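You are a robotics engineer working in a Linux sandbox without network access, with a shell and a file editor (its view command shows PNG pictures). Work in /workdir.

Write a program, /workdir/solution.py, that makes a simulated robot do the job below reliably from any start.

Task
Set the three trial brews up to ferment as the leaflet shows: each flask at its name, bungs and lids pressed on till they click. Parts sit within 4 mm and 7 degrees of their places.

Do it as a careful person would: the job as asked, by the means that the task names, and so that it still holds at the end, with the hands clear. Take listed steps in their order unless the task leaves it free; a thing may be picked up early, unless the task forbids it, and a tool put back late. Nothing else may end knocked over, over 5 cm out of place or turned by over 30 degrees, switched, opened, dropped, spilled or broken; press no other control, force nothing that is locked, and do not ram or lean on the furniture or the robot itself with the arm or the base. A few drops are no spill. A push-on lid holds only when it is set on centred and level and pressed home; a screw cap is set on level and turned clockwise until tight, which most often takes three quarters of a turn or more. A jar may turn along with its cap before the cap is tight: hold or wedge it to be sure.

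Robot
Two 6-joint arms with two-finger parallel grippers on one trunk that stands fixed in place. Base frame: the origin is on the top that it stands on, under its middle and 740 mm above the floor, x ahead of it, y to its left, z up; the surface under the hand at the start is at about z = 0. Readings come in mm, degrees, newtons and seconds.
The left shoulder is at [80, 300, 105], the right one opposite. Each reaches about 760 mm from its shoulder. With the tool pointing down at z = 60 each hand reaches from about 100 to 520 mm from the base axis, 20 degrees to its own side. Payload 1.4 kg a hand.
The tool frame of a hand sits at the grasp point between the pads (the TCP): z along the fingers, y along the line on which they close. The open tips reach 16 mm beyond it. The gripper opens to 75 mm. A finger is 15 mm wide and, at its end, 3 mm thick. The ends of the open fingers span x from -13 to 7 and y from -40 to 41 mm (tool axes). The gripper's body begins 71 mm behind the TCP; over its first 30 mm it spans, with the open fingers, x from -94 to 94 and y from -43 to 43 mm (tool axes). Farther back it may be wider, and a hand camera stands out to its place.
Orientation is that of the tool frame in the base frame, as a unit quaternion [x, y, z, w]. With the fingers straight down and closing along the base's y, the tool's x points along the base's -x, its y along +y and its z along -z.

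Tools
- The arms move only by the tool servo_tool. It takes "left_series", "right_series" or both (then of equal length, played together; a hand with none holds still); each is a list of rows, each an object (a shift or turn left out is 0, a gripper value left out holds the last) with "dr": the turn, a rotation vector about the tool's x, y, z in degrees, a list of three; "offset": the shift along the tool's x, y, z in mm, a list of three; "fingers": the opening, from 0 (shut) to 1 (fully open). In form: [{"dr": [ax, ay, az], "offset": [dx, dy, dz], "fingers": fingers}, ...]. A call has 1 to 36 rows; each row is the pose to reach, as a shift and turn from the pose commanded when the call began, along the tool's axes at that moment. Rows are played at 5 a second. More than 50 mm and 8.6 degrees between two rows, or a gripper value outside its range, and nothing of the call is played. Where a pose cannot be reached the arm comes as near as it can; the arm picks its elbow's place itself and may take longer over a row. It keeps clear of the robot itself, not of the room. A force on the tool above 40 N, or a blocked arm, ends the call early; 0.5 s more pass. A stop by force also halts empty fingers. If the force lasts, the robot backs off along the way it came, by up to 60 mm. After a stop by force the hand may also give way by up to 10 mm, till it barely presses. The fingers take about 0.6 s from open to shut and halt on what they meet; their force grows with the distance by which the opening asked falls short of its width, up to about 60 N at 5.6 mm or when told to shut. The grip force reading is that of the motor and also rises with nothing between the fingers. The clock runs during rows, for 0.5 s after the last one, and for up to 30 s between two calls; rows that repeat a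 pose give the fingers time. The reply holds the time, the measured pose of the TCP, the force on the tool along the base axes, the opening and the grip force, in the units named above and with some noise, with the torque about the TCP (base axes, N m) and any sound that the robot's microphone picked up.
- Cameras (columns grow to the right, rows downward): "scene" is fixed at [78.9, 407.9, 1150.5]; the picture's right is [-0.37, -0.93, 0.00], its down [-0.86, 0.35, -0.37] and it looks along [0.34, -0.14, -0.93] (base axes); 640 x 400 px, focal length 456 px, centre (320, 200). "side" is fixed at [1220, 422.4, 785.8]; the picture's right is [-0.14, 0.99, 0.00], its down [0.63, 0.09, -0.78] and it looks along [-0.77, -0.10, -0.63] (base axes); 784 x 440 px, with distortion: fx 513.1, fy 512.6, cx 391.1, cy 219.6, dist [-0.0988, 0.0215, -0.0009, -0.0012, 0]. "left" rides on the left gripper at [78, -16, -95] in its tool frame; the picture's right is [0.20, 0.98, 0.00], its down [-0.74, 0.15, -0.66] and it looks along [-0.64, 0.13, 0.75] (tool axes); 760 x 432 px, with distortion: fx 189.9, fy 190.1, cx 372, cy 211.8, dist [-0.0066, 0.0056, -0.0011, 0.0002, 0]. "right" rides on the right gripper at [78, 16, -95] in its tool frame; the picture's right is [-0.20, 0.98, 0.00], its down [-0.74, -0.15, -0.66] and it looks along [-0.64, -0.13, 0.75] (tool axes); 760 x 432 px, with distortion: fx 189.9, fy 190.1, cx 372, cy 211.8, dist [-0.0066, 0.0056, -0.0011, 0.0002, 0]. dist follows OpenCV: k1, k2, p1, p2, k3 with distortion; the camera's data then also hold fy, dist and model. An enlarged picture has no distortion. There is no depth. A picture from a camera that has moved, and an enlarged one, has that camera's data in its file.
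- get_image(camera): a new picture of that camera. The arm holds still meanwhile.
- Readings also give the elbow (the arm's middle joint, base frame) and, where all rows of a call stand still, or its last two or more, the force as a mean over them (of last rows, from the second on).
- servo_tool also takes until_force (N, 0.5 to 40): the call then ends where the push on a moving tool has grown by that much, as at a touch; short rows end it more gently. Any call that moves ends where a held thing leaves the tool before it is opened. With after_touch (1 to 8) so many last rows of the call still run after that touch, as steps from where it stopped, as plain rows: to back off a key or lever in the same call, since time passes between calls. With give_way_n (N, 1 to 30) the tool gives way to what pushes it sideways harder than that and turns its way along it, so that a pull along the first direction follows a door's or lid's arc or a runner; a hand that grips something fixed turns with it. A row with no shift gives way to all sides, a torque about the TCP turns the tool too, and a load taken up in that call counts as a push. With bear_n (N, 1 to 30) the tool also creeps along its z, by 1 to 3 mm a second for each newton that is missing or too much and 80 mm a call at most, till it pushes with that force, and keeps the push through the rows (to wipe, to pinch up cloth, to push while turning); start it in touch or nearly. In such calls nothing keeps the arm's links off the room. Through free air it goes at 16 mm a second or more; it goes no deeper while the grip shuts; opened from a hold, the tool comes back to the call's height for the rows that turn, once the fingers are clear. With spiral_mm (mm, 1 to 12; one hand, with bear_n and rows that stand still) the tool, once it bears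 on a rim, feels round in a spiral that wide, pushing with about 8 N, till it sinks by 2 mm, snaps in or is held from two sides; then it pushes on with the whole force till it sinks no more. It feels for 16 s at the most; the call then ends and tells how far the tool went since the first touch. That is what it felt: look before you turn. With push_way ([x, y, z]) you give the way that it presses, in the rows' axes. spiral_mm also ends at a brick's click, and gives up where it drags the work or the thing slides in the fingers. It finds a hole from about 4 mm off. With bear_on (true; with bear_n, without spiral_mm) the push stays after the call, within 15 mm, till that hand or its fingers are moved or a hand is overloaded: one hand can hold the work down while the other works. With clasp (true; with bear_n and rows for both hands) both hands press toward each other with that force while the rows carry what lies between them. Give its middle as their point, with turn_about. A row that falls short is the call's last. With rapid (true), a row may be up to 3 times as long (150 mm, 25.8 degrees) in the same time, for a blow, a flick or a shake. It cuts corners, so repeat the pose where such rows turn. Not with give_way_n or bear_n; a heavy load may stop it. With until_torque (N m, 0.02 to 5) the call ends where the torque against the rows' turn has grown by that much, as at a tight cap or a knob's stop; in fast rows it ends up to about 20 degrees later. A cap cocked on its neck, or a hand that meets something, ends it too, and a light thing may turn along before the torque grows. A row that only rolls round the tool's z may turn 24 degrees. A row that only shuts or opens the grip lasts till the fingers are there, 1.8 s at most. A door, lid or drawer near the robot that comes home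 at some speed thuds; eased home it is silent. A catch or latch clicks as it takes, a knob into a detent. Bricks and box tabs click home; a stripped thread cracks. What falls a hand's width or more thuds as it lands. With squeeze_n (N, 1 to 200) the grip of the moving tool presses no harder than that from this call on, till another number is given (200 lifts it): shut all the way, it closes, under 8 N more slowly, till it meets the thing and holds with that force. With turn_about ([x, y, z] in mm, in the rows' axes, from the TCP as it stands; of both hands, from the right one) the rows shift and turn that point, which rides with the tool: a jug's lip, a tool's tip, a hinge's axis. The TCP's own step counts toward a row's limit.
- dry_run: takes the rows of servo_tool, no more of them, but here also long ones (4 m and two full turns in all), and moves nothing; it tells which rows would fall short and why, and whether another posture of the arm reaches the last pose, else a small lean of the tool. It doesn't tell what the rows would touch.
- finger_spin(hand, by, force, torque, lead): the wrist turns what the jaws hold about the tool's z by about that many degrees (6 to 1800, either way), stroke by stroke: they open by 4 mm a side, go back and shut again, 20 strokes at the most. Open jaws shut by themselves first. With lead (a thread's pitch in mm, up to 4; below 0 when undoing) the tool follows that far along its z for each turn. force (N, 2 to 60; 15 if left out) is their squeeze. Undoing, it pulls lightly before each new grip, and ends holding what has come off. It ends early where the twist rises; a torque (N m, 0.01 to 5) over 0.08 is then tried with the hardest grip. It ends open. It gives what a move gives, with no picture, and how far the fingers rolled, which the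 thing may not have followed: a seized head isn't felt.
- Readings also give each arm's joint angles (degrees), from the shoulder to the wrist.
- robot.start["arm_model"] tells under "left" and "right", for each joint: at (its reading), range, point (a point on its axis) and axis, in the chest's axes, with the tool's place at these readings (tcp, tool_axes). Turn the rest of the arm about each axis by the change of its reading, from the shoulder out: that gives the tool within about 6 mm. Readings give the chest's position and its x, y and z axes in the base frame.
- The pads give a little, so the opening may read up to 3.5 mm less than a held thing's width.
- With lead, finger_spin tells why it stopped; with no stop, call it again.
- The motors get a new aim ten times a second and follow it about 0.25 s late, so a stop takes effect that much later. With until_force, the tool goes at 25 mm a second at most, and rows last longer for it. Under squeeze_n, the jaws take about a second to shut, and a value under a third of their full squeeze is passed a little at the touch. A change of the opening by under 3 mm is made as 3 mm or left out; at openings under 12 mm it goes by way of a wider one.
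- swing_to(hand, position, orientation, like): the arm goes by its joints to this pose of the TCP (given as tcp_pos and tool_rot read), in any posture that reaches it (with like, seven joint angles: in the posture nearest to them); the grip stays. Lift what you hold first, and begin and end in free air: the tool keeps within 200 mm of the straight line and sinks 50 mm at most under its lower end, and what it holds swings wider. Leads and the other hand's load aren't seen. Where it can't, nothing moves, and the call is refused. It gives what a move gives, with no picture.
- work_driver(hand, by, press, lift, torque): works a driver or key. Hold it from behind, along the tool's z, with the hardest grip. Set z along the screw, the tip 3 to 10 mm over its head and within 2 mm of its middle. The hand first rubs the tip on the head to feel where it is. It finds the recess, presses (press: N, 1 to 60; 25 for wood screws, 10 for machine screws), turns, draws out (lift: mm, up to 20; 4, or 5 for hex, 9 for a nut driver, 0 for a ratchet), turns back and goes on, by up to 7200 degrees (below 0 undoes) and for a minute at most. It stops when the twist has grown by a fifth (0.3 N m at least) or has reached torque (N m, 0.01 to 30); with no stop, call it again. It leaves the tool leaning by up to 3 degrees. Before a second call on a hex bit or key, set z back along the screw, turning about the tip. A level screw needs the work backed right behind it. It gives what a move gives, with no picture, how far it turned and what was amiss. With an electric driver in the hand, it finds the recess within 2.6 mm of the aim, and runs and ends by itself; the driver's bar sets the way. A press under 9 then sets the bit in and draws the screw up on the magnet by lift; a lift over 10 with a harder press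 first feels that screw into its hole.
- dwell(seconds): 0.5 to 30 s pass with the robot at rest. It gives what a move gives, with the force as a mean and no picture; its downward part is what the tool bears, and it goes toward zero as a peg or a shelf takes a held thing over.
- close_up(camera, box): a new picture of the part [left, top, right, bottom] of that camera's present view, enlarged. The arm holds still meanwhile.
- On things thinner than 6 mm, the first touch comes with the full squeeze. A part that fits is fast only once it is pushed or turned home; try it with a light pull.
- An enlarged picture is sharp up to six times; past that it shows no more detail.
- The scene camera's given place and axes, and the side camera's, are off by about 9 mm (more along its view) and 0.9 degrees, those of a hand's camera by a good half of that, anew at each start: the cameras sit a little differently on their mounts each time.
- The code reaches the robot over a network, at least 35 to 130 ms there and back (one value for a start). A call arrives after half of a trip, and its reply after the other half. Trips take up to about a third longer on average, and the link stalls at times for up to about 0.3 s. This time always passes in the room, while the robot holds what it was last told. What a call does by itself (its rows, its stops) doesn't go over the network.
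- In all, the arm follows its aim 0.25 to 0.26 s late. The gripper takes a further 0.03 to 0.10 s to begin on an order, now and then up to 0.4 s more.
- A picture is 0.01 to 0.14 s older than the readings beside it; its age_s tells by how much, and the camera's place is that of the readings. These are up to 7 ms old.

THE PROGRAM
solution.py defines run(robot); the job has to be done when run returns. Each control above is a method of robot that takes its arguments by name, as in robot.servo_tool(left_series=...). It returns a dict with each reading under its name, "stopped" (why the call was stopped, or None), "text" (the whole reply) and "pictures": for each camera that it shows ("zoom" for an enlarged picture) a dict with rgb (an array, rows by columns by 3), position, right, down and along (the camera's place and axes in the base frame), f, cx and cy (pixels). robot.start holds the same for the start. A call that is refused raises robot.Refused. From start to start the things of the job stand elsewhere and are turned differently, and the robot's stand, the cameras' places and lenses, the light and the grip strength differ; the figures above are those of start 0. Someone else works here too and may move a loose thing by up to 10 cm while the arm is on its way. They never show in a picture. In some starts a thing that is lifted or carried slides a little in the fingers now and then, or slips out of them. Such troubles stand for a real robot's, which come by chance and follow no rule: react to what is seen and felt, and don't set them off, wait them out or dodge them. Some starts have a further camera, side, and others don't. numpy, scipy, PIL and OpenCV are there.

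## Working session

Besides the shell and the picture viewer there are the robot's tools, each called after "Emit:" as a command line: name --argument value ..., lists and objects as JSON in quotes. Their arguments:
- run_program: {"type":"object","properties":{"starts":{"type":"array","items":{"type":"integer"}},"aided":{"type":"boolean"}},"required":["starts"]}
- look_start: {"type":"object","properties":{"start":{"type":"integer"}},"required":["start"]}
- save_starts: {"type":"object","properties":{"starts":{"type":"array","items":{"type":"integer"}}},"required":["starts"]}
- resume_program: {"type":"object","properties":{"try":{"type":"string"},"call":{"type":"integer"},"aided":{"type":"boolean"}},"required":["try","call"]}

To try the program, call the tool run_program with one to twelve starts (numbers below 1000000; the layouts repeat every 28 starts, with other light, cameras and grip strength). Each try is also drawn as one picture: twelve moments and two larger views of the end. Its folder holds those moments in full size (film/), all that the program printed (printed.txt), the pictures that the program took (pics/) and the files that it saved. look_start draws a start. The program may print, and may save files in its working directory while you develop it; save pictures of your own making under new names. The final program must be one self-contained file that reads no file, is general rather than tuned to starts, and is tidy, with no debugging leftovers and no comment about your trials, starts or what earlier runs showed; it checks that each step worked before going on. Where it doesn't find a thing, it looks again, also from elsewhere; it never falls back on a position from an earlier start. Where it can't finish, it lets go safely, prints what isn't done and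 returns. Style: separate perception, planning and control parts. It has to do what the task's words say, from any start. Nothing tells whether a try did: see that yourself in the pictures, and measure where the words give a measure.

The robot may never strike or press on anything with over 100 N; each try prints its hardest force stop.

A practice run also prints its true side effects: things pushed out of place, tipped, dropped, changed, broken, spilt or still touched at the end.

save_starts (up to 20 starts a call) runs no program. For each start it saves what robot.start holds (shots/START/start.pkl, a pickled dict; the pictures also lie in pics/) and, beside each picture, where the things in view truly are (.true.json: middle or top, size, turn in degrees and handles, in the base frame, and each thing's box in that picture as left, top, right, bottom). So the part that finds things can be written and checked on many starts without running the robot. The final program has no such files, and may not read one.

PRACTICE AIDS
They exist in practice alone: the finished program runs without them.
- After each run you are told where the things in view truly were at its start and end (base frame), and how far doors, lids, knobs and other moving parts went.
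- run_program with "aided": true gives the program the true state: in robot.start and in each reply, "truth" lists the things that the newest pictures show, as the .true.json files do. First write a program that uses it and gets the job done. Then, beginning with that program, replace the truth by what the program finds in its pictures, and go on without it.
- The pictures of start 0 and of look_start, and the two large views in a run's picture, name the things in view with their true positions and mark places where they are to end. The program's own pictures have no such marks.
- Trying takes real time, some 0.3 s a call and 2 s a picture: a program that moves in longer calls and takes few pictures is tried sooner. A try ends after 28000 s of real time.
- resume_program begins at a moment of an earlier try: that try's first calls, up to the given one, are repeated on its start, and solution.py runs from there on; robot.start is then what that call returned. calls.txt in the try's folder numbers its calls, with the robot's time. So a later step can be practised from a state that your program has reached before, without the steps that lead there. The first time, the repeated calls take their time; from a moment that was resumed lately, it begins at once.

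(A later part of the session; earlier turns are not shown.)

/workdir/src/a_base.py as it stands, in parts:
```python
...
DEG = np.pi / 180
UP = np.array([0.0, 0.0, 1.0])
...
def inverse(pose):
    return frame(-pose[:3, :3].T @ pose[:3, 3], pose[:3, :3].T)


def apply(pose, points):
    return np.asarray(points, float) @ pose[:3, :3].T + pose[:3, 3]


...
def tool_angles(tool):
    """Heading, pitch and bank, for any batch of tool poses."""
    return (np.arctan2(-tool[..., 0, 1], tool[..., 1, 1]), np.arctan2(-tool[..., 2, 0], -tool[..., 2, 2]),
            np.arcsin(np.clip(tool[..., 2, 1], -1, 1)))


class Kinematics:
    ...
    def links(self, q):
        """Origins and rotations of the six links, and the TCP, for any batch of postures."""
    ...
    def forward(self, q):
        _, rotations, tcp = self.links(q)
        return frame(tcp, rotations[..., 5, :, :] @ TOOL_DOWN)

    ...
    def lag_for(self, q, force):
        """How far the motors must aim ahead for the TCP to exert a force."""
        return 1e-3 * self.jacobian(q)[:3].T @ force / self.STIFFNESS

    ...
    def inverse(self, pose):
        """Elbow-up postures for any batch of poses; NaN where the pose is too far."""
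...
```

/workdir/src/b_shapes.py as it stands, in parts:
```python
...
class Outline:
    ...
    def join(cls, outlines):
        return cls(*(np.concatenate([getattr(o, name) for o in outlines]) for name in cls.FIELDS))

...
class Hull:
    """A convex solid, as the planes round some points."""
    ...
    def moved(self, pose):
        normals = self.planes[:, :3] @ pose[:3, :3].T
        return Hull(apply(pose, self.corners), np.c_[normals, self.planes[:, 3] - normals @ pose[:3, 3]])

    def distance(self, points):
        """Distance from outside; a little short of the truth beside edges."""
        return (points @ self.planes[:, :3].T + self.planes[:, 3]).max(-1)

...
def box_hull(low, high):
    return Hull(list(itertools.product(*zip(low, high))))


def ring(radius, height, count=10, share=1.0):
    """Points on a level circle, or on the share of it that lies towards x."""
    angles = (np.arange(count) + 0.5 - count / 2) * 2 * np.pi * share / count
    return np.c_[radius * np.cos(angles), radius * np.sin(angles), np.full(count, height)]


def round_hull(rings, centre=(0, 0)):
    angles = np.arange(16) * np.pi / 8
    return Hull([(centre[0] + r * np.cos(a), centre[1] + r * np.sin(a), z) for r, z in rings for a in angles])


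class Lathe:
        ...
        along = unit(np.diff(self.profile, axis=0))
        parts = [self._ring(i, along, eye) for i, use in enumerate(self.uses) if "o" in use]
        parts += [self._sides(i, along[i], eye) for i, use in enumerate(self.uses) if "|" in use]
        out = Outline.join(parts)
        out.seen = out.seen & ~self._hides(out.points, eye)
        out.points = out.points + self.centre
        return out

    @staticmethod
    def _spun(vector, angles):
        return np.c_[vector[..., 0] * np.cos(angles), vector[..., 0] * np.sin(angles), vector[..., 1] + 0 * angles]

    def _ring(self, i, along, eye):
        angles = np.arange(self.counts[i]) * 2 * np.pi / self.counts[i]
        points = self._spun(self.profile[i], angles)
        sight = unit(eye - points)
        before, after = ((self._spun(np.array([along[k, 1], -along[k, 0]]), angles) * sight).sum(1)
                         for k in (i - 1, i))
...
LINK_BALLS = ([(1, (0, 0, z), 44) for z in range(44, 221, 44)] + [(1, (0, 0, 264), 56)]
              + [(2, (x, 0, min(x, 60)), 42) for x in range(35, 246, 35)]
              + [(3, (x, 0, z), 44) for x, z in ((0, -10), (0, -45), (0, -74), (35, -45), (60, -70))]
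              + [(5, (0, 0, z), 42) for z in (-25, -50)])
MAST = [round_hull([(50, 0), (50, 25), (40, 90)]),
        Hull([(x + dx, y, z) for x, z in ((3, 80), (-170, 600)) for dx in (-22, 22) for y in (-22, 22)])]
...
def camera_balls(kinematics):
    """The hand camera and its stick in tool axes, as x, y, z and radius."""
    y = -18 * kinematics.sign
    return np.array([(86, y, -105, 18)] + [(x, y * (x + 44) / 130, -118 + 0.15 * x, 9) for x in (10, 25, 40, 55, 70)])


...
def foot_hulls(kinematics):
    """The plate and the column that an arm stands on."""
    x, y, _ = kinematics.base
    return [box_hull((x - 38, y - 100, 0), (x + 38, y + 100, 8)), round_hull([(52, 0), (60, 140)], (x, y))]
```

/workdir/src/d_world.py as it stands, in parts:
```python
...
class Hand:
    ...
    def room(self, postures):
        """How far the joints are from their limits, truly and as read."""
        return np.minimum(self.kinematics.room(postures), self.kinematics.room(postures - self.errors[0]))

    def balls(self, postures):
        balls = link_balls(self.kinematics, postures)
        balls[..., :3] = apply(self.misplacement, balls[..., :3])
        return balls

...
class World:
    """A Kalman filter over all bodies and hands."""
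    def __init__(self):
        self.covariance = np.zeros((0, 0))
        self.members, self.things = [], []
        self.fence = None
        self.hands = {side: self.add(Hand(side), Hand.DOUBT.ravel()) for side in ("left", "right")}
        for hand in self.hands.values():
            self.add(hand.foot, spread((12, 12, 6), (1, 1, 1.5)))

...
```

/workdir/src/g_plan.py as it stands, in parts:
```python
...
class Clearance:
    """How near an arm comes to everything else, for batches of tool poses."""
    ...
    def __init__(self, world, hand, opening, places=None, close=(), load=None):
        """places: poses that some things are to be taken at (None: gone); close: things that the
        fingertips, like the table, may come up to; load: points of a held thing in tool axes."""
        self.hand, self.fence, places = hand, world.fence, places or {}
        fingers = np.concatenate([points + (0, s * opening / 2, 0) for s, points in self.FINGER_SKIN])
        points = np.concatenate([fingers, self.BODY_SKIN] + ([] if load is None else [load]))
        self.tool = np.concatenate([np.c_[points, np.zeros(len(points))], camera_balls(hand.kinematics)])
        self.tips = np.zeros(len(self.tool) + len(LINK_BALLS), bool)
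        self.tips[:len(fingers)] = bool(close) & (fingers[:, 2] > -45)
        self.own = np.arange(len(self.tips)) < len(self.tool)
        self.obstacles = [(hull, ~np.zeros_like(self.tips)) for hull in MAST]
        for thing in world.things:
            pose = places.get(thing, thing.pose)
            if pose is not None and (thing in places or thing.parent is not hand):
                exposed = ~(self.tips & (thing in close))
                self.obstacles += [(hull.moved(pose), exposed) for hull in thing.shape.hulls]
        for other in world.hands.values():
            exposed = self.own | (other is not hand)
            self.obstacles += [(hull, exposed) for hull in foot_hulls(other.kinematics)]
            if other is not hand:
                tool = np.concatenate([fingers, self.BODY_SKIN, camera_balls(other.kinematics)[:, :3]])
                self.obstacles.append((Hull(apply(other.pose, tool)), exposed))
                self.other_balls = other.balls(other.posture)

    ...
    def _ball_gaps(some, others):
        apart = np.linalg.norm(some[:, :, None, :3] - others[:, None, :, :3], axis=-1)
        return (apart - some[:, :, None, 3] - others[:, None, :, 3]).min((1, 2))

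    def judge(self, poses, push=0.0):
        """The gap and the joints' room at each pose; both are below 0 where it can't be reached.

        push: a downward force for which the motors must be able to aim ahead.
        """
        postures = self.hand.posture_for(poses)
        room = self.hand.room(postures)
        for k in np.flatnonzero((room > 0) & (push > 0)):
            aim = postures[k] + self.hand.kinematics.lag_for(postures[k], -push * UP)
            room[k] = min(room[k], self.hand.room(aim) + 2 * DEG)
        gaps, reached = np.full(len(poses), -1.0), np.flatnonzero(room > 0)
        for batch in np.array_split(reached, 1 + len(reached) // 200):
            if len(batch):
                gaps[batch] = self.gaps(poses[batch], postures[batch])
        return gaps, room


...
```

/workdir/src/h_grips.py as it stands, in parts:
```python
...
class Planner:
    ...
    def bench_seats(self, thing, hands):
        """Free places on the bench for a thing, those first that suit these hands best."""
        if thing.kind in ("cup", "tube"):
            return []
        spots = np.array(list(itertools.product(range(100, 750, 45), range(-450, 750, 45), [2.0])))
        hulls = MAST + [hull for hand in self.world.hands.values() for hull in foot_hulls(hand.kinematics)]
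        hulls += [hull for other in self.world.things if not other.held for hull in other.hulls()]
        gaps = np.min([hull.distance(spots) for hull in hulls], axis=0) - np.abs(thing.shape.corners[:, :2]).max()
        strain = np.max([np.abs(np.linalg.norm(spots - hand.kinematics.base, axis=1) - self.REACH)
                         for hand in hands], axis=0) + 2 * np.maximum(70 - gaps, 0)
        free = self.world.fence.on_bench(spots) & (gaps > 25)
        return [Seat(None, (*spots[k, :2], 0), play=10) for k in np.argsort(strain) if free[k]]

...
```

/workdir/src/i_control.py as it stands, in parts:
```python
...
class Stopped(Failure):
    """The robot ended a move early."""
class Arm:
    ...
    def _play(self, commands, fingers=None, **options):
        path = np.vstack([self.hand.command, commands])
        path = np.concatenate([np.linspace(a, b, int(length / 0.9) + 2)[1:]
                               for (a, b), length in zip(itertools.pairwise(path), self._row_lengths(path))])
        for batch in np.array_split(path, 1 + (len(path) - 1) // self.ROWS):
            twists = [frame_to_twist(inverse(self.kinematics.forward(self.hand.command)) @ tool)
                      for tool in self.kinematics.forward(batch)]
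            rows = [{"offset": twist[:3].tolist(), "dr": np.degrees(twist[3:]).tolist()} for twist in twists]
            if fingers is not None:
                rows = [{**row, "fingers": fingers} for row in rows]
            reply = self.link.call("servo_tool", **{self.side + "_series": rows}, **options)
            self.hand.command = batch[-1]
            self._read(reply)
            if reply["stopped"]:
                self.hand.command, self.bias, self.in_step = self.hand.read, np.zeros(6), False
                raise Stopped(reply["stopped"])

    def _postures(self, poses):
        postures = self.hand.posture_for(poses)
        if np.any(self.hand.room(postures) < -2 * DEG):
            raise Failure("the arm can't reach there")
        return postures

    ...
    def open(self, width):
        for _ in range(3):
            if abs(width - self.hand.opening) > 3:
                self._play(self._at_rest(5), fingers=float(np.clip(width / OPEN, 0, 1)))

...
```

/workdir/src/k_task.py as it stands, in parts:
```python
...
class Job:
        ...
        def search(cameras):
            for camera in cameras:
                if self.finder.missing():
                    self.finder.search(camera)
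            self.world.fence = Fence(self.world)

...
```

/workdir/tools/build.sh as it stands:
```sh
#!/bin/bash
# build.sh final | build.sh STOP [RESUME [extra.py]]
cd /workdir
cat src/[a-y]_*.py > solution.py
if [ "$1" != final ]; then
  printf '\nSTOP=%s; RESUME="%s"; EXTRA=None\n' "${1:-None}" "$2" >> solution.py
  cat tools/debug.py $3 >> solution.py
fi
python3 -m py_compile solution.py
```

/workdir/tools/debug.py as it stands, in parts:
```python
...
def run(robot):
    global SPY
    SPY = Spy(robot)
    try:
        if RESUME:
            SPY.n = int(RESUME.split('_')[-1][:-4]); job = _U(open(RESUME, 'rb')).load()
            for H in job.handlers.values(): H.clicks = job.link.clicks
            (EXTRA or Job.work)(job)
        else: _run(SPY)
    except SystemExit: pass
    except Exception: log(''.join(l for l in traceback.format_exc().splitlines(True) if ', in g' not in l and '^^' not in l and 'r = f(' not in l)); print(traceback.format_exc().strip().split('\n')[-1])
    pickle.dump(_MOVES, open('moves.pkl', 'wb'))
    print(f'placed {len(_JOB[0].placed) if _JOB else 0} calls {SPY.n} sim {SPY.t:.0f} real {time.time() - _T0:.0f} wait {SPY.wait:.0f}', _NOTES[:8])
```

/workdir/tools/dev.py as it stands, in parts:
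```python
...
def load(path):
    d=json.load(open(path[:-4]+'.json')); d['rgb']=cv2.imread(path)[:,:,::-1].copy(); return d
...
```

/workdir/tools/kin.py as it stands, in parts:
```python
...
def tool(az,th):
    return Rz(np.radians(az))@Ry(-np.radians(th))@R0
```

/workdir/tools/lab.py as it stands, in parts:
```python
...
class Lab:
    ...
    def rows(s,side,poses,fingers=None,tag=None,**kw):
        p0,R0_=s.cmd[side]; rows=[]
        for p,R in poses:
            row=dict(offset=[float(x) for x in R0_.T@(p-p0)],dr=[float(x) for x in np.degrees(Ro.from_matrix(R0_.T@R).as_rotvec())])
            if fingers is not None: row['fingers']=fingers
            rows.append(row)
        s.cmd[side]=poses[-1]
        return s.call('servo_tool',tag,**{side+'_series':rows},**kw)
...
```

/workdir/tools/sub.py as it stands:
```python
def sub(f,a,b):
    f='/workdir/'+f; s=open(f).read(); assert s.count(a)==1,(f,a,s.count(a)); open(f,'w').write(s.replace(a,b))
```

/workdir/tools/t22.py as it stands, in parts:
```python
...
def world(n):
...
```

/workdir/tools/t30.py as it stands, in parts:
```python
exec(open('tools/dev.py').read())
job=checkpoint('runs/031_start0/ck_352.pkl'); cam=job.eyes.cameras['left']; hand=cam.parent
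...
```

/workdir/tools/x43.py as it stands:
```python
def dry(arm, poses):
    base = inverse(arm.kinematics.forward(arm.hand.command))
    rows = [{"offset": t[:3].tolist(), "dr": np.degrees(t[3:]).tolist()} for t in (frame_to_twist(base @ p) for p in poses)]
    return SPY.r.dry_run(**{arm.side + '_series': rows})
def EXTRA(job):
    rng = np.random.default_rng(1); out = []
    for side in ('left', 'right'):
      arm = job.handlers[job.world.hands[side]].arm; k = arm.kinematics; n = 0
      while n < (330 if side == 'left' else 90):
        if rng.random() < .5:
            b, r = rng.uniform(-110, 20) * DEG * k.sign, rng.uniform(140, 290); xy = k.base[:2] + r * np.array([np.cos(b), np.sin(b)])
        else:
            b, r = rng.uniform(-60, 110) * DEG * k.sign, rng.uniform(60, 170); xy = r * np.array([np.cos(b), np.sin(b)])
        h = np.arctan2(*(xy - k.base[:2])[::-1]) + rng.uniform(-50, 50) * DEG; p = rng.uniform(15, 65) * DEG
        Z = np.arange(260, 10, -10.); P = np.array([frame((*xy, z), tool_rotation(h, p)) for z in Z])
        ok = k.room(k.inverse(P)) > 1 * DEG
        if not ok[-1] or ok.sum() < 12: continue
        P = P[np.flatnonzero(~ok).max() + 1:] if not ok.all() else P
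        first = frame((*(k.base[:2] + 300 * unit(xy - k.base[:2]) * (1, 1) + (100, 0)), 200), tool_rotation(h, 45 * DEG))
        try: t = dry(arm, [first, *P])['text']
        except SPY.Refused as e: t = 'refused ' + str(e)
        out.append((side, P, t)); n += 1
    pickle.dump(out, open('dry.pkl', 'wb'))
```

```bash
cd /workdir; cat > tools/t31.py <<'EOF'
exec(open('tools/dev.py').read())
import collections
np.set_printoptions(precision=0)
D=pickle.load(open('runs/040_start0/dry.pkl','rb'))
print(collections.Counter(re.sub(r'[-\d., ]+',' ',t)[:90] for _,_,t in D).most_common(8))
W=World(); rows=[]
for side,P,t in D:
    hand=W.hands[side]; k=hand.kinematics; hand.errors*=0
    m=re.search(r'short: row ([\d, ]+)\(row (\d+): ([^;]*);',t)
    if 'every row' in t: i,bad=len(P)-1,0
    elif m and int(m[2])>2 and ('meet' in m[3]): i,bad=int(m[2])-2,m[3][-12:]
    else: continue
    C=Clearance(W,hand,75.); q=k.inverse(P[i]); tool=np.c_[apply(P[i],C.tool[:,:3]),C.tool[:,3]]; links=hand.balls(q)
    nf=len(C.tool)-len(C.BODY_SKIN)-6
    parts={'fing':tool[:nf],'body':tool[nf:-6],'cam':tool[-6:],'wrist':links[-7:]}
    g={}
    for n,B in parts.items():
        g[n+'-plate']=(foot_hulls(k)[0].distance(B[:,:3])-B[:,3]).min(); g[n+'-col']=(foot_hulls(k)[1].distance(B[:,:3])-B[:,3]).min()
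        g[n+'-mast']=min((h.distance(B[:,:3])-B[:,3]).min() for h in MAST); g[n+'-up']=Clearance._ball_gaps(B[None],links[None,:5])[0] if n!='wrist' else 999
    rows.append((side,bad,g,P[i]))
pickle.dump(rows,open('/tmp/rows.pkl','wb'))
print(len(rows),collections.Counter(r[1] for r in rows))
for side,bad,g,p in [r for r in rows if r[1]][:70]:
    s=sorted(g,key=g.get); print(side[0],bad[-5:],p[:3,3],np.degrees(tool_angles(p)[:2]),' '.join(f'{n}:{g[n]:.0f}' for n in s[:3]))
EOF
python3 tools/t31.py
```

```text
[('every row is in reach', 214), ("left hand would fall short: row (row : the arm would meet the robot's body; short by mm an", 163), ("right hand would fall short: row (row : the arm would meet the robot's body; short by mm a", 42), ('left hand would fall short: row (row : joint at its end ( is at the shoulder); short by mm', 1)]
416 Counter({0: 214, "robot's body": 202})
l  body [-15.  74. 180.] [-64.  31.] fing-mast:-8 body-mast:-5 wrist-mast:1
l  body [82. 50. 20.] [-56.  30.] fing-mast:-4 body-mast:12 wrist-mast:21
l  body [111. -24. 150.] [-33.  63.] cam-mast:-7 wrist-mast:-6 body-mast:11
l  body [ 98. -83. 130.] [-57.  46.] cam-mast:-14 body-mast:26 fing-mast:41
l  body [ 11. 125. 150.] [-130.   57.] cam-col:-13 cam-up:19 fing-col:45
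l  body [23. 78. 90.] [-69.  25.] fing-mast:-6 wrist-mast:-4 body-mast:-3
l  body [224. 292. 120.] [-15.  31.] cam-up:-6 cam-col:8 body-col:53
l  body [34. 66. 60.] [-108.   51.] fing-mast:18 cam-col:25 wrist-col:29
l  body [ 27. 124.  20.] [-74.  50.] wrist-col:-4 body-col:23 cam-col:30
l  body [158. 122.  30.] [-45.  38.] cam-col:25 wrist-col:28 cam-plate:34
l  body [ 18. 139. 130.] [-118.   37.] cam-up:-5 cam-col:3 body-col:53
l  body [ 43. 130. 100.] [-117.   31.] cam-col:-12 cam-up:2 wrist-col:43
l  body [121. 107.  40.] [-54.  40.] cam-col:28 wrist-col:29 cam-plate:39
l  body [92. 13. 40.] [-49.  21.] fing-mast:-4 body-mast:11 cam-mast:25
l  body [80. 22. 50.] [-45.  16.] fing-mast:-3 body-mast:9 cam-mast:23
l  body [68. 62. 30.] [-60.  28.] fing-mast:-4 body-mast:15 wrist-mast:15
l  body [ 47. -65.  50.] [-75.  44.] body-mast:-11 wrist-mast:-7 cam-mast:-6
l  body [218. 339. 100.] [15. 22.] cam-up:-2 cam-col:7 wrist-col:54
l  body [ 73. -17.  70.] [-133.   24.] fing-mast:-11 body-mast:2 wrist-mast:44
l  body [130. 163.  90.] [-53.  28.] cam-col:-16 cam-up:-1 wrist-col:32
l  body [106. 152.  90.] [-48.  48.] cam-col:5 body-col:14 wrist-col:19
l  body [ 63. -87.  90.] [-71.  23.] cam-mast:-12 body-mast:30 wrist-mast:35
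l  body [ 14. 155. 110.] [-136.   36.] cam-col:-13 cam-up:3 fing-col:28
l  body [ 21.  18. 190.] [-73.  32.] fing-mast:-10 body-mast:11 wrist-mast:20
l  body [ 27.  68. 140.] [-86.  17.] fing-mast:-4 body-mast:-0 wrist-mast:19
l  body [ 45. 154. 130.] [-79.  50.] cam-col:-16 cam-up:15 fing-col:29
l  body [ 16. 157.  40.] [-60.  47.] body-col:-0 wrist-col:4 fing-col:9
l  body [235. 161.  20.] [-39.  36.] cam-col:21 cam-plate:28 wrist-col:37
l  body [50. 13. 70.] [-142.   33.] fing-mast:-7 body-mast:4 wrist-mast:37
l  body [29. 68. 60.] [-67.  57.] fing-mast:-8 body-mast:26 wrist-col:26
l  body [209. 219. 110.] [-54.  40.] cam-col:-18 cam-up:8 fing-col:44
l  body [  95. -118.  190.] [-54.  61.] cam-mast:-13 wrist-mast:25 body-mast:41
l  body [ 91. -59.  20.] [-91.  47.] fing-mast:-16 body-mast:-7 wrist-mast:16
l  body [218. 236. 140.] [-37.  42.] cam-up:-1 cam-col:2 body-col:53
l  body [ 40.  16. 130.] [-75.  57.] fing-mast:-9 body-mast:5 wrist-mast:22
l  body [-31. 127. 130.] [-140.   51.] cam-col:-6 cam-up:24 body-col:52
l  body [142.  95.  20.] [-78.  33.] cam-col:18 cam-plate:36 wrist-col:46
l  body [ 3. 82. 50.] [-144.   35.] fing-mast:-4 body-mast:3 wrist-mast:28
l  body [91. 11. 40.] [-38.  28.] fing-mast:-6 body-mast:5 cam-mast:16
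l  body [125. -31.  60.] [-49.  59.] cam-mast:-4 fing-mast:5 body-mast:5
l  body [-5. 71. 50.] [-118.   38.] fing-mast:-1 body-mast:6 wrist-mast:19
l  body [87. 17. 20.] [-132.   29.] fing-mast:-5 body-mast:1 wrist-mast:30
l  body [ 43. -65.  90.] [-112.   42.] fing-mast:-7 body-mast:3 wrist-mast:30
l  body [231. 314. 160.] [11. 54.] cam-col:-6 cam-up:12 fing-col:54
l  body [ -2. 141. 140.] [-121.   39.] cam-up:-1 cam-col:9 fing-col:59
l  body [220. 309. 150.] [-4. 42.] cam-up:-4 cam-col:13 fing-col:56
l  body [242. 185. 120.] [-41.  49.] cam-col:2 cam-up:31 wrist-col:50
l  body [ -8. 138. 110.] [-95.  51.] cam-col:2 body-col:30 cam-up:34
l  body [29. 74. 60.] [-65.  30.] fing-mast:-7 body-mast:-4 wrist-mast:-2
l  body [84.  1. 60.] [-118.   19.] fing-mast:-6 body-mast:6 wrist-mast:44
l  body [ 31. 149.  40.] [-68.  41.] body-col:4 wrist-col:6 fing-col:25
l  body [222. 240. 120.] [-35.  34.] cam-up:-1 cam-col:0 body-col:58
l  body [ -8.  54. 200.] [-60.  26.] fing-mast:-13 wrist-mast:-13 body-mast:-3
l  body [125. 162.  90.] [-50.  33.] cam-col:-16 cam-up:8 wrist-col:29
l  body [-11. 154.  40.] [-74.  62.] body-col:2 wrist-col:5 fing-col:16
l  body [58. 28. 60.] [-130.   41.] fing-mast:-1 body-mast:18 wrist-mast:44
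l  body [ 59.  14. 100.] [-119.   53.] fing-mast:-5 body-mast:27 wrist-mast:60
l  body [246. 183. 100.] [-38.  44.] cam-col:8 cam-up:35 wrist-col:50
l  body [-38. 106.  50.] [-137.   44.] cam-col:17 fing-mast:23 body-mast:26
l  body [88.  4. 50.] [-124.   37.] fing-mast:1 body-mast:21 wrist-mast:41
l  body [ 30. 160. 140.] [-136.   56.] cam-col:-12 cam-up:14 fing-col:24
l  body [ 88. -29.  30.] [-40.  33.] cam-mast:-15 fing-mast:2 body-mast:7
l  body [213. 255. 130.] [-18.  33.] cam-up:-4 cam-col:13 body-col:57
l  body [88. 21. 40.] [-100.   65.] wrist-col:-3 fing-mast:-0 cam-plate:28
l  body [ 66. -68.  40.] [-67.  17.] cam-mast:-11 body-mast:24 fing-mast:24
l  body [ -6.  38. 230.] [-121.   31.] fing-mast:-7 body-mast:1 wrist-mast:25
l  body [ 65. 149.  40.] [-51.  58.] wrist-col:-14 body-col:-11 fing-col:9
l  body [ 52. -55. 100.] [-66.  50.] body-mast:-12 wrist-mast:-6 fing-mast:-4
l  body [156. 177. 150.] [-48.  46.] cam-up:-1 cam-col:3 fing-col:52
l  body [ 86. -95.  90.] [-61.  22.] cam-mast:-6 body-mast:47 wrist-mast:57
```

```bash
cd /workdir; cat > tools/t32.py <<'EOF'
exec(open('tools/dev.py').read())
np.set_printoptions(precision=0)
rows=pickle.load(open('/tmp/rows.pkl','rb')); W=World(); B=[]
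for side,bad,g,p in rows:
    hand=W.hands[side]; k=hand.kinematics; hand.errors*=0
    C=Clearance(W,hand,75.); tool=np.c_[apply(p,C.tool[:,:3]),C.tool[:,3]]; b=np.vstack([tool,hand.balls(k.inverse(p))[-7:]]); b[:,:3]-=k.base; b[:,1]*=k.sign
    B.append((bool(bad),min(g.values()),b,len(tool)))
for bad,g,b,n in B:
    if bad and g>5: print(round(g),'cam',b[n-6,:3],'wr',b[-1,:3],b[-3,:3])
for hx,hy,z0,r,z1 in [(38,100,20,52,60),(38,100,20,55,100),(45,100,25,60,100),(50,100,30,60,140),(60,100,20,60,100),(38,100,60,52,70),(60,105,40,60,90)]:
    H=Hull(np.vstack([box_hull((-hx,-hy,0),(hx,hy,z0)).corners,ring(r,z1)]))
    G=np.array([(bad,min(g,(H.distance(b[:n,:3])-b[:n,3]).min()),g) for bad,g,b,n in B])
    print(hx,hy,z0,r,z1,'bad gaps',np.sort(G[G[:,0]>0,1])[-6:],'good now<5:',((G[:,0]==0)&(G[:,1]<5)).sum(),'was',((G[:,0]==0)&(G[:,2]<5)).sum())
EOF
python3 tools/t32.py
```

```text
18 cam [ -0. -99.  59.] wr [  -6. -174.  167.] [   8. -173.  247.]
25 cam [ -9. -98.  60.] wr [  72. -152.  149.] [  67. -174.  226.]
28 cam [-33. -97.  65.] wr [  36. -160.  157.] [  23. -180.  234.]
5 cam [-57. -58.  97.] wr [   9. -106.  201.] [ -24. -125.  271.]
21 cam [ 61. -71.  54.] wr [ 149. -118.  140.] [ 162. -129.  219.]
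18 cam [ 38. -83.  62.] wr [  77. -180.  142.] [  92. -198.  219.]
8 cam [ 68. -49. 116.] wr [147. -87. 214.] [155. -85. 294.]
17 cam [-11. -89.  66.] wr [ -62. -161.  164.] [ -48. -180.  241.]
8 cam [ -62. -126.    9.] wr [   5. -130.  123.] [ -50. -174.  159.]
6 cam [-103.  -71.   25.] wr [ -48. -117.  135.] [-107. -127.  189.]
27 cam [  46. -107.   53.] wr [ -21. -159.  153.] [  15. -199.  213.]
5 cam [-133. -121.   21.] wr [ -99. -160.  142.] [-144. -149.  206.]
12 cam [ 30. -82.  66.] wr [123. -64. 158.] [130. -91. 233.]
7 cam [-26. -78. 110.] wr [ -57. -177.  191.] [ -58. -199.  269.]
10 cam [ 72. -51.  95.] wr [  -1. -136.  164.] [  23. -178.  228.]
11 cam [ 76. -41. 106.] wr [136. -82. 216.] [142. -67. 295.]
13 cam [-131.  -35.   74.] wr [ -68. -120.  152.] [-116. -141.  213.]
21 cam [ 12. -93.  65.] wr [   0. -156.  180.] [  25. -152.  257.]
14 cam [ -32. -102.   58.] wr [  35. -134.  167.] [   7. -153.  240.]
13 cam [ 34. -80.  57.] wr [  61. -156.  161.] [  73. -154.  240.]
14 cam [-87. -96.  85.] wr [  17. -139.  154.] [  -4. -184.  217.]
25 cam [ -10. -109.   64.] wr [  29. -169.  175.] [  20. -164.  255.]
24 cam [ -24. -102.   67.] wr [   9. -158.  181.] [  -2. -149.  261.]
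28 cam [ 57. -88.  54.] wr [  81. -171.  153.] [  99. -172.  232.]
11 cam [ 39. -79.  58.] wr [ -31. -135.  155.] [  -0. -173.  219.]
24 cam [  10. -102.   64.] wr [ -28. -142.  184.] [  16. -168.  245.]
16 cam [-106.  -99.   12.] wr [ -46. -136.  124.] [-106. -153.  174.]
16 cam [  8. -89.  59.] wr [ -37. -139.  172.] [  -3. -161.  241.]
15 cam [ 27. -84.  57.] wr [ -14. -135.  171.] [  28. -159.  235.]
21 cam [  19. -127.   47.] wr [  57. -180.  161.] [  51. -170.  241.]
11 cam [  35. -109.   64.] wr [ 95. -88. 180.] [  77. -129.  246.]
11 cam [-108.  -29.   73.] wr [ -61. -116.  160.] [-104. -130.  226.]
24 cam [ 34. -92.  61.] wr [  65. -162.  168.] [  73. -156.  248.]
38 100 20 52 60 bad gaps [16. 16. 17. 19. 20. 22.] good now<5: 25 was 25
38 100 20 55 100 bad gaps [11. 11. 12. 13. 14. 19.] good now<5: 28 was 25
45 100 25 60 100 bad gaps [ 9.  9.  9. 10. 11. 16.] good now<5: 36 was 25
50 100 30 60 140 bad gaps [ 2.  3.  3.  5.  5. 13.] good now<5: 41 was 25
60 100 20 60 100 bad gaps [ 9.  9. 10. 10. 11. 18.] good now<5: 41 was 25
38 100 60 52 70 bad gaps [ 5.  7.  8.  8.  9. 11.] good now<5: 33 was 25
60 105 40 60 90 bad gaps [ 5.  5.  7.  8. 11. 11.] good now<5: 46 was 25
```

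```bash
cd /workdir; cat >> tools/t32.py <<'EOF'
print()
for hx,hy,z0 in [(38,100,45),(45,100,45),(50,102,45),(45,100,50),(50,102,50),(55,105,48)]:
    H=box_hull((-hx,-hy,0),(hx,hy,z0))
    G=np.array([(bad,min(g,(H.distance(b[:n,:3])-b[:n,3]).min()),g) for bad,g,b,n in B])
    print(hx,hy,z0,'bad gaps',np.sort(G[G[:,0]>0,1])[-12:],'good now<5:',((G[:,0]==0)&(G[:,1]<5)).sum(),'was',((G[:,0]==0)&(G[:,2]<5)).sum())
EOF
python3 tools/t32.py | tail -6
```

```text
38 100 45 bad gaps [ 5.  5.  5.  6.  7.  7.  7.  8.  9.  9. 11. 11.] good now<5: 26 was 25
45 100 45 bad gaps [ 5.  5.  5.  6.  7.  7.  7.  8.  9.  9. 11. 11.] good now<5: 31 was 25
50 102 45 bad gaps [ 5.  5.  5.  5.  6.  7.  7.  7.  7.  8. 11. 11.] good now<5: 32 was 25
45 100 50 bad gaps [ 4.  4.  5.  5.  5.  5.  6.  7.  8.  9. 11. 11.] good now<5: 34 was 25
50 102 50 bad gaps [ 4.  4.  4.  5.  5.  5.  6.  7.  7.  8. 11. 11.] good now<5: 35 was 25
55 105 48 bad gaps [ 4.  4.  4.  4.  5.  5.  5.  6.  7.  8. 10. 11.] good now<5: 39 was 25
```

```bash
cd /workdir; cat > /tmp/e.py <<'EOF'
exec(open('tools/sub.py').read())
s=open('src/b_shapes.py').read()
s+='''
def keep_out(kinematics):
    """The room round an arm's foot that the robot won't let a hand into."""
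    x, y, _ = kinematics.base
    return [box_hull((x - 50, y - 108, 0), (x + 50, y + 108, 56)), round_hull([(70, 0), (70, 145)], (x, y))]

'''
s=s.replace('''(x, y))]


def keep_out''','''(x, y))]


def keep_out''')
open('src/b_shapes.py','w').write(s)
s=open('src/g_plan.py').read()
a=s.index('        self.own = np.arange'); b=s.index('    @staticmethod\n    def _ball_gaps')
s=s[:a]+'''        own, self.berth = np.arange(len(self.tips)) < len(self.tool), world.berth
        self.things, self.robot = [], [(hull, ~np.zeros_like(own)) for hull in MAST]
        for thing in world.things:
            pose = places.get(thing, thing.pose)
            if pose is not None and (thing in places or thing.parent is not hand):
                exposed = ~(self.tips & (thing in close))
                self.things += [(hull.moved(pose), exposed) for hull in thing.shape.hulls]
        for other in world.hands.values():
            exposed = own | (other is not hand)
            self.robot += [(hull, exposed) for hull in keep_out(other.kinematics)]
            if other is not hand:
                tool = np.concatenate([fingers, self.BODY_SKIN, camera_balls(other.kinematics)[:, :3]])
                self.robot.append((Hull(apply(other.pose, tool)), exposed))
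                self.other_balls = other.balls(other.posture)

    def gaps(self, postures, room_too=True):
        """The least gap to the robot itself and, if wanted, to the room."""
        poses, links = self.hand.misplacement @ self.hand.kinematics.forward(postures), self.hand.balls(postures)
        tool = np.einsum("nij,mj->nmi", poses[:, :3, :3], self.tool[:, :3]) + poses[:, None, :3, 3]
        tool = np.concatenate([tool, np.broadcast_to(self.tool[:, 3:], tool.shape[:2] + (1,))], -1)
        balls = np.concatenate([tool, links], 1)
        sparse = balls[:, np.r_[0:len(self.tool):6, len(self.tool) - 6:balls.shape[1]]]
        gaps = [self._hull_gaps(balls, self.robot) - self.berth,
                self._ball_gaps(sparse[:, :-len(LINK_BALLS)], links[:, :5]) - 10 - self.berth,
                self._ball_gaps(sparse, self.other_balls[None]) - 25 - self.berth]
        if room_too:
            gaps += [self._hull_gaps(balls, self.things), (balls[:, ~self.tips, 2] - balls[:, ~self.tips, 3]).min(1)]
            gaps += [self.fence.gaps(sparse)] if self.fence else []
        return np.min(gaps, axis=0)

    def _hull_gaps(self, balls, obstacles):
        centres, radii = balls[..., :3], balls[..., 3]
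        gaps = np.full(radii.shape, self.FAR)
        for hull, exposed in obstacles:
            low, high = hull.corners.min(0), hull.corners.max(0)
            near = exposed & (np.maximum(low - centres, centres - high).max(-1) < radii + self.FAR)
            if near.any():
                gaps[near] = np.minimum(gaps[near], hull.distance(centres[near]) - radii[near])
        return gaps.min(1)

'''+s[b:]
a=s.index('        room = self.hand.room(postures)\n        for k'); b=s.index('        return gaps, room\n')
s=s[:a]+'''        gaps, room = np.full(len(poses), -1.0), self.hand.room(postures)
        reached = np.flatnonzero(room > 0)
        for batch in (reached[k:k + 200] for k in range(0, len(reached), 200)):
            gaps[batch] = self.gaps(postures[batch])
            if push:
                aims = np.array([q + self.hand.kinematics.lag_for(q, -push * UP) for q in postures[batch]])
                room[batch] = np.minimum(room[batch], self.hand.room(aims) + 2 * DEG)
                gaps[batch] = np.minimum(gaps[batch], self.gaps(aims, room_too=False))
'''+s[b:]
open('src/g_plan.py','w').write(s)
sub('src/d_world.py','''        self.fence = None
''','''        self.fence, self.berth = None, 0.0          # berth: a further margin that the robot wants round itself
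''')
sub('src/i_control.py','''                raise Stopped(reply["stopped"])
''','''                raise Stopped(reply["stopped"])
            short = re.search(r"out of reach\\D*(\\d+)(.*)", reply["text"])
            if short:
                self.hand.command, self.bias, self.in_step = batch[int(short[1]) - 1], np.zeros(6), False
                self.world.berth = min(self.world.berth + 6 * ("meet" in short[2]), 18)
                raise Stopped(short[0])
''')
sub('src/h_grips.py','for hull in foot_hulls(hand.kinematics)]','for hull in keep_out(hand.kinematics)]')
sub('tools/debug.py',"H.clicks = job.link.clicks","H.clicks = job.link.clicks; job.world.__dict__.setdefault('berth', 0.)")
EOF
python3 /tmp/e.py; tail -12 src/b_shapes.py; tools/build.sh 14 /workdir/runs/038_start0/ck_483.pkl
```

```text
def foot_hulls(kinematics):
    """The plate and the column that an arm stands on."""
    x, y, _ = kinematics.base
    return [box_hull((x - 38, y - 100, 0), (x + 38, y + 100, 8)), round_hull([(52, 0), (60, 140)], (x, y))]



def keep_out(kinematics):
    """The room round an arm's foot that the robot won't let a hand into."""
    x, y, _ = kinematics.base
    return [box_hull((x - 50, y - 108, 0), (x + 50, y + 108, 56)), round_hull([(70, 0), (70, 145)], (x, y))]
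```

Emit:
resume_program --try "runs/038_start0" --call 483 --aided true

```text
start 0: the program ran to its end; ended at 835 s after 197 calls; force stops 0; side effects: tb lid is still touched; picture: runs/041_start0/film.png
truly, at the start (base frame, mm): flask stand middle [441.0, 209.0, 12.0], turned -139.0 degrees; cider flask middle [576.0, 471.0, 78.0], turned -145.0 degrees; plum wine flask middle [725.0, 341.0, 78.0], turned -140.0 degrees; ginger beer flask middle [659.0, 579.0, 78.0], turned -106.0 degrees; catch jar middle [628.0, 212.0, 58.0], turned -134.0 degrees; airlock cup middle [347.0, -98.0, 52.0], turned -99.0 degrees; airlock float middle [253.0, 36.0, 15.0], turned -136.0 degrees; airlock cup middle [335.0, -167.0, 52.0], turned -99.0 degrees; airlock float middle [94.0, 69.0, 15.0], turned -147.0 degrees; blow-off tube middle [370.0, -247.0, 88.0], turned 173.0 degrees; bored bung middle [391.0, -5.0, 14.0], turned -153.0 degrees; bored bung middle [277.0, -21.0, 14.0], turned -101.0 degrees; bored bung middle [168.0, -124.0, 14.0], turned -133.0 degrees; airlock lid middle [141.0, -39.0, 6.0], turned -133.0 degrees; airlock lid middle [128.0, -183.0, 6.0], turned -140.0 degrees; airlock holder middle [335.0, -172.0, 35.0], turned -99.0 degrees
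truly, at the end (base frame, mm): flask stand middle [441.0, 209.0, 12.0], turned -139.0 degrees; cider flask middle [553.0, 299.0, 86.0], turned -179.0 degrees; plum wine flask middle [473.0, 231.0, 86.0], turned -159.0 degrees; ginger beer flask middle [393.0, 162.0, 86.0], turned -151.0 degrees; catch jar middle [328.0, 103.0, 66.0], turned -170.0 degrees; airlock cup middle [473.0, 231.0, 195.0], turned -44.0 degrees; airlock float middle [471.0, 230.0, 203.0], turned -97.0 degrees; airlock cup middle [553.0, 299.0, 195.0], turned -28.0 degrees; airlock float middle [553.0, 299.0, 203.0], turned -21.0 degrees; blow-off tube middle [370.0, -247.0, 88.0], turned 173.0 degrees; bored bung middle [553.0, 299.0, 161.0], turned -89.0 degrees; bored bung middle [393.0, 162.0, 161.0], turned -61.0 degrees; bored bung middle [473.0, 231.0, 161.0], turned -69.0 degrees; airlock lid middle [473.0, 231.0, 235.0], turned -69.0 degrees; airlock lid middle [128.0, -184.0, 9.0], turned -140.0 degrees; airlock holder middle [334.0, -172.0, 35.0], turned -99.0 degrees
<run_path>.Stopped: out of reach, approached as far as the arm can: row 3 (row 3: the arm would meet the robot's body; short by 5.0 mm and 0.0 degrees)
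placed 12 calls 680 sim 835 real 282 wait 254 ["547 come_in: the arm can't reach there", "547 put: the float can't be set down as it is held", "547 put: the float can't be set down as it is held", '662 come_in: out of reach, approached as far as the arm can: row 7 (row 7: the arm ', '678 glide: out of reach, approached as far as the arm can: row 1 (row 1: the arm ', '679 glide: out of reach, approached as far as the arm can: row 2 (row 2: the arm ', '680 glide: out of reach, approached as far as the arm can: row 3 (row 3: the arm ']
```

```bash
cd /workdir; L=runs/041_start0/log.txt; sed -n '/^\[5[12][0-9] .*place float/,/checkpoint/p' $L | grep -v 'round' | sed -n '1,52p' | cut -c1-130; echo; sed -n '/_lower L on cup/,$p' $L | grep -v 'round' | tail -62 | cut -c1-130
```

```text
[521 t624] place float:ci
 chose ('float', 'cider') 0.71 [88.9 67. ]
 [521 t624] park R 1.22
 [521 t624] take L float h-127/p45
  [527] left float 87/89 at [87.7 67.3 -0.4] tilt 0.2
  [528] glide miss [-0.6  1.7 -0.3] z 42.9
  [529] come_in miss [-0.5  2.1 -1.1] z 30.7
  [530] left float 76/76 at [89.8 66.1 -0.5] tilt 0.2
  [531] shut 19.2 17.5
  [532] left float 81/81 at [15.3 -0.6 25.8] tilt 0.6 w 19.2
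  [533] glide miss [-0.3  1.3 -2.6] z 56.0
  [534] left float 76/83 at [15.3 -0.7 25.7] tilt 0.8 w 19.2
 [534 t647] put L on cup
  leaving 0.58 h4/p44
  [540] side cup 49/50, float 67/75 off [-0.8  2.4 70.5] tilt [-0.5  0.2] w 19.2
  [541] left cup 74/74, float 58/80 off [-3.8  2.2 71.1] tilt [ 1.8 -0.6] w 19.2
  [542] come_in miss [-0.4  2.5 -3.9] z 275.8
  [543] left cup 76/77, float 59/66 off [ 1.   3.8 59. ] tilt [-3.1 -0.7] w 19.2
  [544] come_in miss [-0.   2.1 -1.8] z 274.1
  [545] left cup 75/75, float 58/59 off [-0.2  2.2 56.4] tilt [ 0.2 -0.1] w 19.2
  [546] come_in miss [-0.4 -2.5 -1. ] z 273.4
  [547] left cup 74/74, float 60/60 off [-0.5 -2.3 56.1] tilt [0.1 0.2] w 19.2
  FAIL come_in the arm can't reach there
  true [('flask', [553, 299, 86], -179), ('k cup', [553, 299, 195], -28), ('float', [553, 297, 259], -21), (' bung', [553, 299, 16
 [547 t663] recover the arm can't reach there
 [547 t663] put L on cup
  leaving -1.0 h126/p40
  true [('flask', [553, 299, 86], -179), ('k cup', [553, 299, 195], -28), ('float', [553, 297, 259], -21), (' bung', [553, 299, 16
  FAIL put the float can't be set down as it is held
 [547 t663] recover the float can't be set down as it is held
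 [547 t663] put L on cup
  leaving -1.0 h126/p40
  true [('flask', [553, 299, 86], -179), ('k cup', [553, 299, 195], -28), ('float', [553, 297, 259], -21), (' bung', [553, 299, 16
  FAIL put the float can't be set down as it is held
[547 t663] recover the float can't be set down as it is held
leaving 0.8 h-124/p40
[547 t663] put L on bench
 leaving 0.8 h-124/p40
 [553] side float 84/93 off [ 0.9 -1.5 33.5] tilt [3.8 3. ] w 19.2
 [554] left float 79/74 off [ 1.7 -0.1 32.1] tilt [1.8 1.5] w 19.2
 [555] come_in miss [-0.3  2.8 -0. ] z 42.2
 [556] left float 78/77 off [-1.8  0.5 13.9] tilt [0.4 0.7] w 19.2
 [556 t675] _lower L on bench h-124/p40
  [557] glide miss [ 0.1  1.4 -0.6] z 34.7
  [558] left float 81/81 off [-0.5  1.1  6.2] tilt [0.6 0.4] w 19.2
  [559] glide miss [-1.4 -0.1  1.2] z 29.5
  [560] left float 76/85 off [-0.1  1.6  1. ] tilt [ 2.  -0.3] w 19.2
  [561] bear -2.0 [92.7 69.8 29.6] F [-1.8, 1.4, 2.3]
 [561 t681] _let_go L on bench h-124/p40
  [562] bear 0.0 [92.8 69.3 29.6] F [-0.3, 0.4, 0.8]
  [564] glide miss [ 0.   1.9 -1.6] z 63.2
 [565] left float 90/90 off [ 0.4  0.2 -0.6] tilt [-1.6 -0.3]

    return action()
  File "solution.py", line 2510, in <lambda>
    self.insist(handler, lambda: handler.load or handler.take(transfer.thing, transfer.grip))
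  File "solution.py", line 2258, in take
    return self._lift(thing, hold)
  File "solution.py", line 2272, in _lift
    self.withdraw()
  File "solution.py", line 2201, in withdraw
    self.arm.glide(self.refuge)
    self.follow_postures(self._postures(np.array([start @ twist_to_frame(s * twist) for s in shares])), pace)
  File "solution.py", line 2078, in follow_postures
    self._play(self._commands(rows, np.tanh((rows - before) / (0.15 * DEG))))
  File "solution.py", line 2630, in play
    r = _play(self, commands, *a, **k)
  File "solution.py", line 2062, in _play
    raise Stopped(short[0])
<run_path>.Stopped: out of reach, approached as far as the arm can: row 1 (row 1: the arm would meet the robot's body; short by 3.

During handling of the above exception, another exception occurred:

Traceback (most recent call last):
  File "solution.py", line 2557, in step
    self.place([target for target in targets if target not in self.placed])
  File "solution.py", line 2510, in place
    self.insist(handler, lambda: handler.load or handler.take(transfer.thing, transfer.grip))
  File "solution.py", line 2524, in insist
    self.recover(failure)
  File "solution.py", line 2542, in recover
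    handler.withdraw()
  File "solution.py", line 2201, in withdraw
    self.arm.glide(self.refuge)
  File "solution.py", line 2078, in follow_postures
    self._play(self._commands(rows, np.tanh((rows - before) / (0.15 * DEG))))
  File "solution.py", line 2630, in play
    r = _play(self, commands, *a, **k)
  File "solution.py", line 2062, in _play
    raise Stopped(short[0])
<run_path>.Stopped: out of reach, approached as far as the arm can: row 2 (row 2: the arm would meet the robot's body; short by 8.

During handling of the above exception, another exception occurred:

Traceback (most recent call last):
  File "solution.py", line 2695, in run
    (EXTRA or Job.work)(job)
  File "solution.py", line 2570, in work
    self.step(targets)
  File "solution.py", line 2559, in step
    self.recover(failure)
  File "solution.py", line 2542, in recover
    handler.withdraw()
  File "solution.py", line 2201, in withdraw
    self.arm.glide(self.refuge)
  File "solution.py", line 2078, in follow_postures
    self._play(self._commands(rows, np.tanh((rows - before) / (0.15 * DEG))))
  File "solution.py", line 2630, in play
    r = _play(self, commands, *a, **k)
  File "solution.py", line 2062, in _play
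    raise Stopped(short[0])
<run_path>.Stopped: out of reach, approached as far as the arm can: row 3 (row 3: the arm would meet the robot's body; short by 5.
```

```bash
cd /workdir; L=runs/041_start0/log.txt; grep -v 'round' $L | sed -n '/place lid:pl/,/Traceback/p' | cut -c1-125 | awk 'NR<3 || /_lower/{f=1} f' | sed -n '1,2p;22,95p' | grep -v 'glide miss'; grep -n "float seen" $L
```

```text
[599 t730] place lid:pl lid:ci
 chose ('lid', 'plum') 1.19 [136.3 -39.8]
  [626] left cup 79/79, lid 69/71 off [-1.   1.6 29. ] tilt [ 0.4 -0.4] w 40.6
  [627] come_in miss [-0.6  3.3 -3.8] z 267.1
  [628] left cup 77/76, lid 72/74 off [-0.8  2.7 18.7] tilt [ 0.7 -0.1] w 40.6
  [629] come_in miss [-1.2 -2.1 -0. ] z 266.2
  [630] left cup 75/74, lid 73/75 off [-0.3 -1.5 17.2] tilt [ 0.7 -0.7] w 40.6
  [631] come_in miss [ 0.4  0.9 -0.1] z 263.0
  [632] left cup 75/75, lid 74/75 off [ 0.4  0.9 14.1] tilt [ 0.5 -0. ] w 40.6
  [633] come_in miss [0.4 0.7 1.2] z 264.2
  [634] left cup 77/77, lid 74/74 off [ 0.8  0.8 15.2] tilt [ 0.2 -0.2] w 40.6
  [635] come_in miss [-0.5 -1.8 -0.4] z 263.8
  [636] left cup 79/78, lid 75/75 off [ 0.1 -1.1 15.2] tilt [ 0.5 -0.5] w 40.6
  [636 t780] _lower L on cup h-13/p35
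   [638] left cup 70/70, lid 74/74 off [1.2 0.7 8.1] tilt [ 0.6 -0.2] w 40.6
   [640] left cup 70/72, lid 73/74 off [0.6 0.2 1.6] tilt [ 0.3 -0.4] w 40.6
   [641] bear -6.3 [469.9 232.9 249.9] F [-1.1, 0.1, 3.8]
   [642] left cup 70/70, lid 74/74 off [0.2 0.3 1.9] tilt [ 0.2 -0.3] w 40.6
  [642 t786] _fasten L on cup 
   [643] bear -8.4 [469.9 231.5 250.3] F [-2.5, -0.2, 5.8]
   [644] left cup 71/72, lid 74/74 off [0.  0.3 2.4] tilt [ 0.4 -0.3] w 40.6
   [645] bear -14.7 [467.8 231.4 250.6] F [-0.8, -0.8, 13.1]
   [646] left cup 73/70, lid 75/75 off [-0.9  0.1  2.9] tilt [ 0.5 -0.4] w 40.6
   !! 647 ['heard: snap']
   [647] bear -19.9 [467.2 232.7 253.2] F [-3.1, -0.1, 17.8]
   [648] left cup 70/71, lid 71/72 off [-1.1  0.1  2.5] tilt [ 0.4 -0.4] w 40.6
  [648 t790] _let_go L on cup h-13/p35
   [649] bear 0.0 [470.  232.5 249.5] F [1.0, -0.8, -0.2]
  [652] left cup 81/81, lid 56/56 off [ 2.   0.4 -1. ] tilt [-0.5 -0.1]
  true [('stand', [441, 209, 12], -139), ('flask', [473, 231, 86], -159), ('k cup', [473, 231, 195], -44), ('float', [471, 23
== checkpoint 652 placed 12 real 250 wait 226
[652 t797] place lid:ci
 chose ('lid', 'cider') 0.61 [ 123.1 -183.8]
 [652 t797] park R 1.22
 [652 t797] take L lid h-131/p45
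  [658] left lid 77/79 at [ 121.6 -183.1   -0.6] tilt 0.2
  [660] come_in miss [-0.4  2.7 -0.3] z 17.8
  [661] left lid 53/55 at [ 121.3 -183.    -0.6] tilt 0.2
  !! 662 ["left hand out of reach, approached as far as the arm can: row 7 (row 7: the arm would meet the robot's body; short
  FAIL come_in out of reach, approached as far as the arm can: row 7 (row 7: the arm would meet the robot's body; short by 3.
[662 t813] recover out of reach, approached as far as the arm can: row 7 (row 7: the arm would meet the robot's body; short b
[664 t817] place lid:ci
 chose ('lid', 'cider') 0.47 [ 121.3 -183. ]
 [664 t817] park R 1.22
 [665 t820] take L lid h-138/p45
  [670] left lid 76/76 at [ 120.8 -182.7   -0.8] tilt 0.2
  [672] come_in miss [-0.2  1.1 -0.6] z 17.4
  [673] left lid 56/60 at [ 120.7 -182.8   -0.7] tilt 0.2
  [674] come_in miss [-0.5  1.3 -0. ] z 18.0
  [675] left lid 56/58 at [ 120.8 -182.9   -0.7] tilt 0.2
  [676] shut 40.6 34.0
  [677] left lid 52/49 at [11.3 -1.1 16.6] tilt 0.7 w 40.6
  !! 678 ["left hand out of reach, approached as far as the arm can: row 1 (row 1: the arm would meet the robot's body; short
  FAIL glide out of reach, approached as far as the arm can: row 1 (row 1: the arm would meet the robot's body; short by 3.0 
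 [678 t833] recover out of reach, approached as far as the arm can: row 1 (row 1: the arm would meet the robot's body; short 
  !! 679 ["left hand out of reach, approached as far as the arm can: row 2 (row 2: the arm would meet the robot's body; short
  FAIL glide out of reach, approached as far as the arm can: row 2 (row 2: the arm would meet the robot's body; short by 8.0 
[679 t834] recover out of reach, approached as far as the arm can: row 2 (row 2: the arm would meet the robot's body; short b
 !! 680 ["left hand out of reach, approached as far as the arm can: row 3 (row 3: the arm would meet the robot's body; short 
 FAIL glide out of reach, approached as far as the arm can: row 3 (row 3: the arm would meet the robot's body; short by 5.0 m
Traceback (most recent call last):
41: float seen True
143: float seen True
```

```bash
cd /workdir; python3 - <<'EOF'
s=open('tools/x43.py').read()
a=s.index("    for side in ('left', 'right'):"); b=s.index("        h = np.arctan2")
s=s[:a]+"""    for side in ('left',):
      arm = job.handlers[job.world.hands[side]].arm; k = arm.kinematics; n = 0; print(np.degrees(job.world.hands['right'].read))
      while n < 260:
        xy = np.array([rng.uniform(0, 220), rng.uniform(-300, -90)])
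"""+s[b:]
s=s.replace("rng.uniform(-50, 50)","rng.uniform(-65, 65)").replace("rng.uniform(15, 65)","rng.uniform(25, 85)")
open('tools/x44.py','w').write(s)
EOF
tools/build.sh None /workdir/runs/038_start0/ck_483.pkl "tools/xc.py tools/x44.py"
```

```text
(no output)
```

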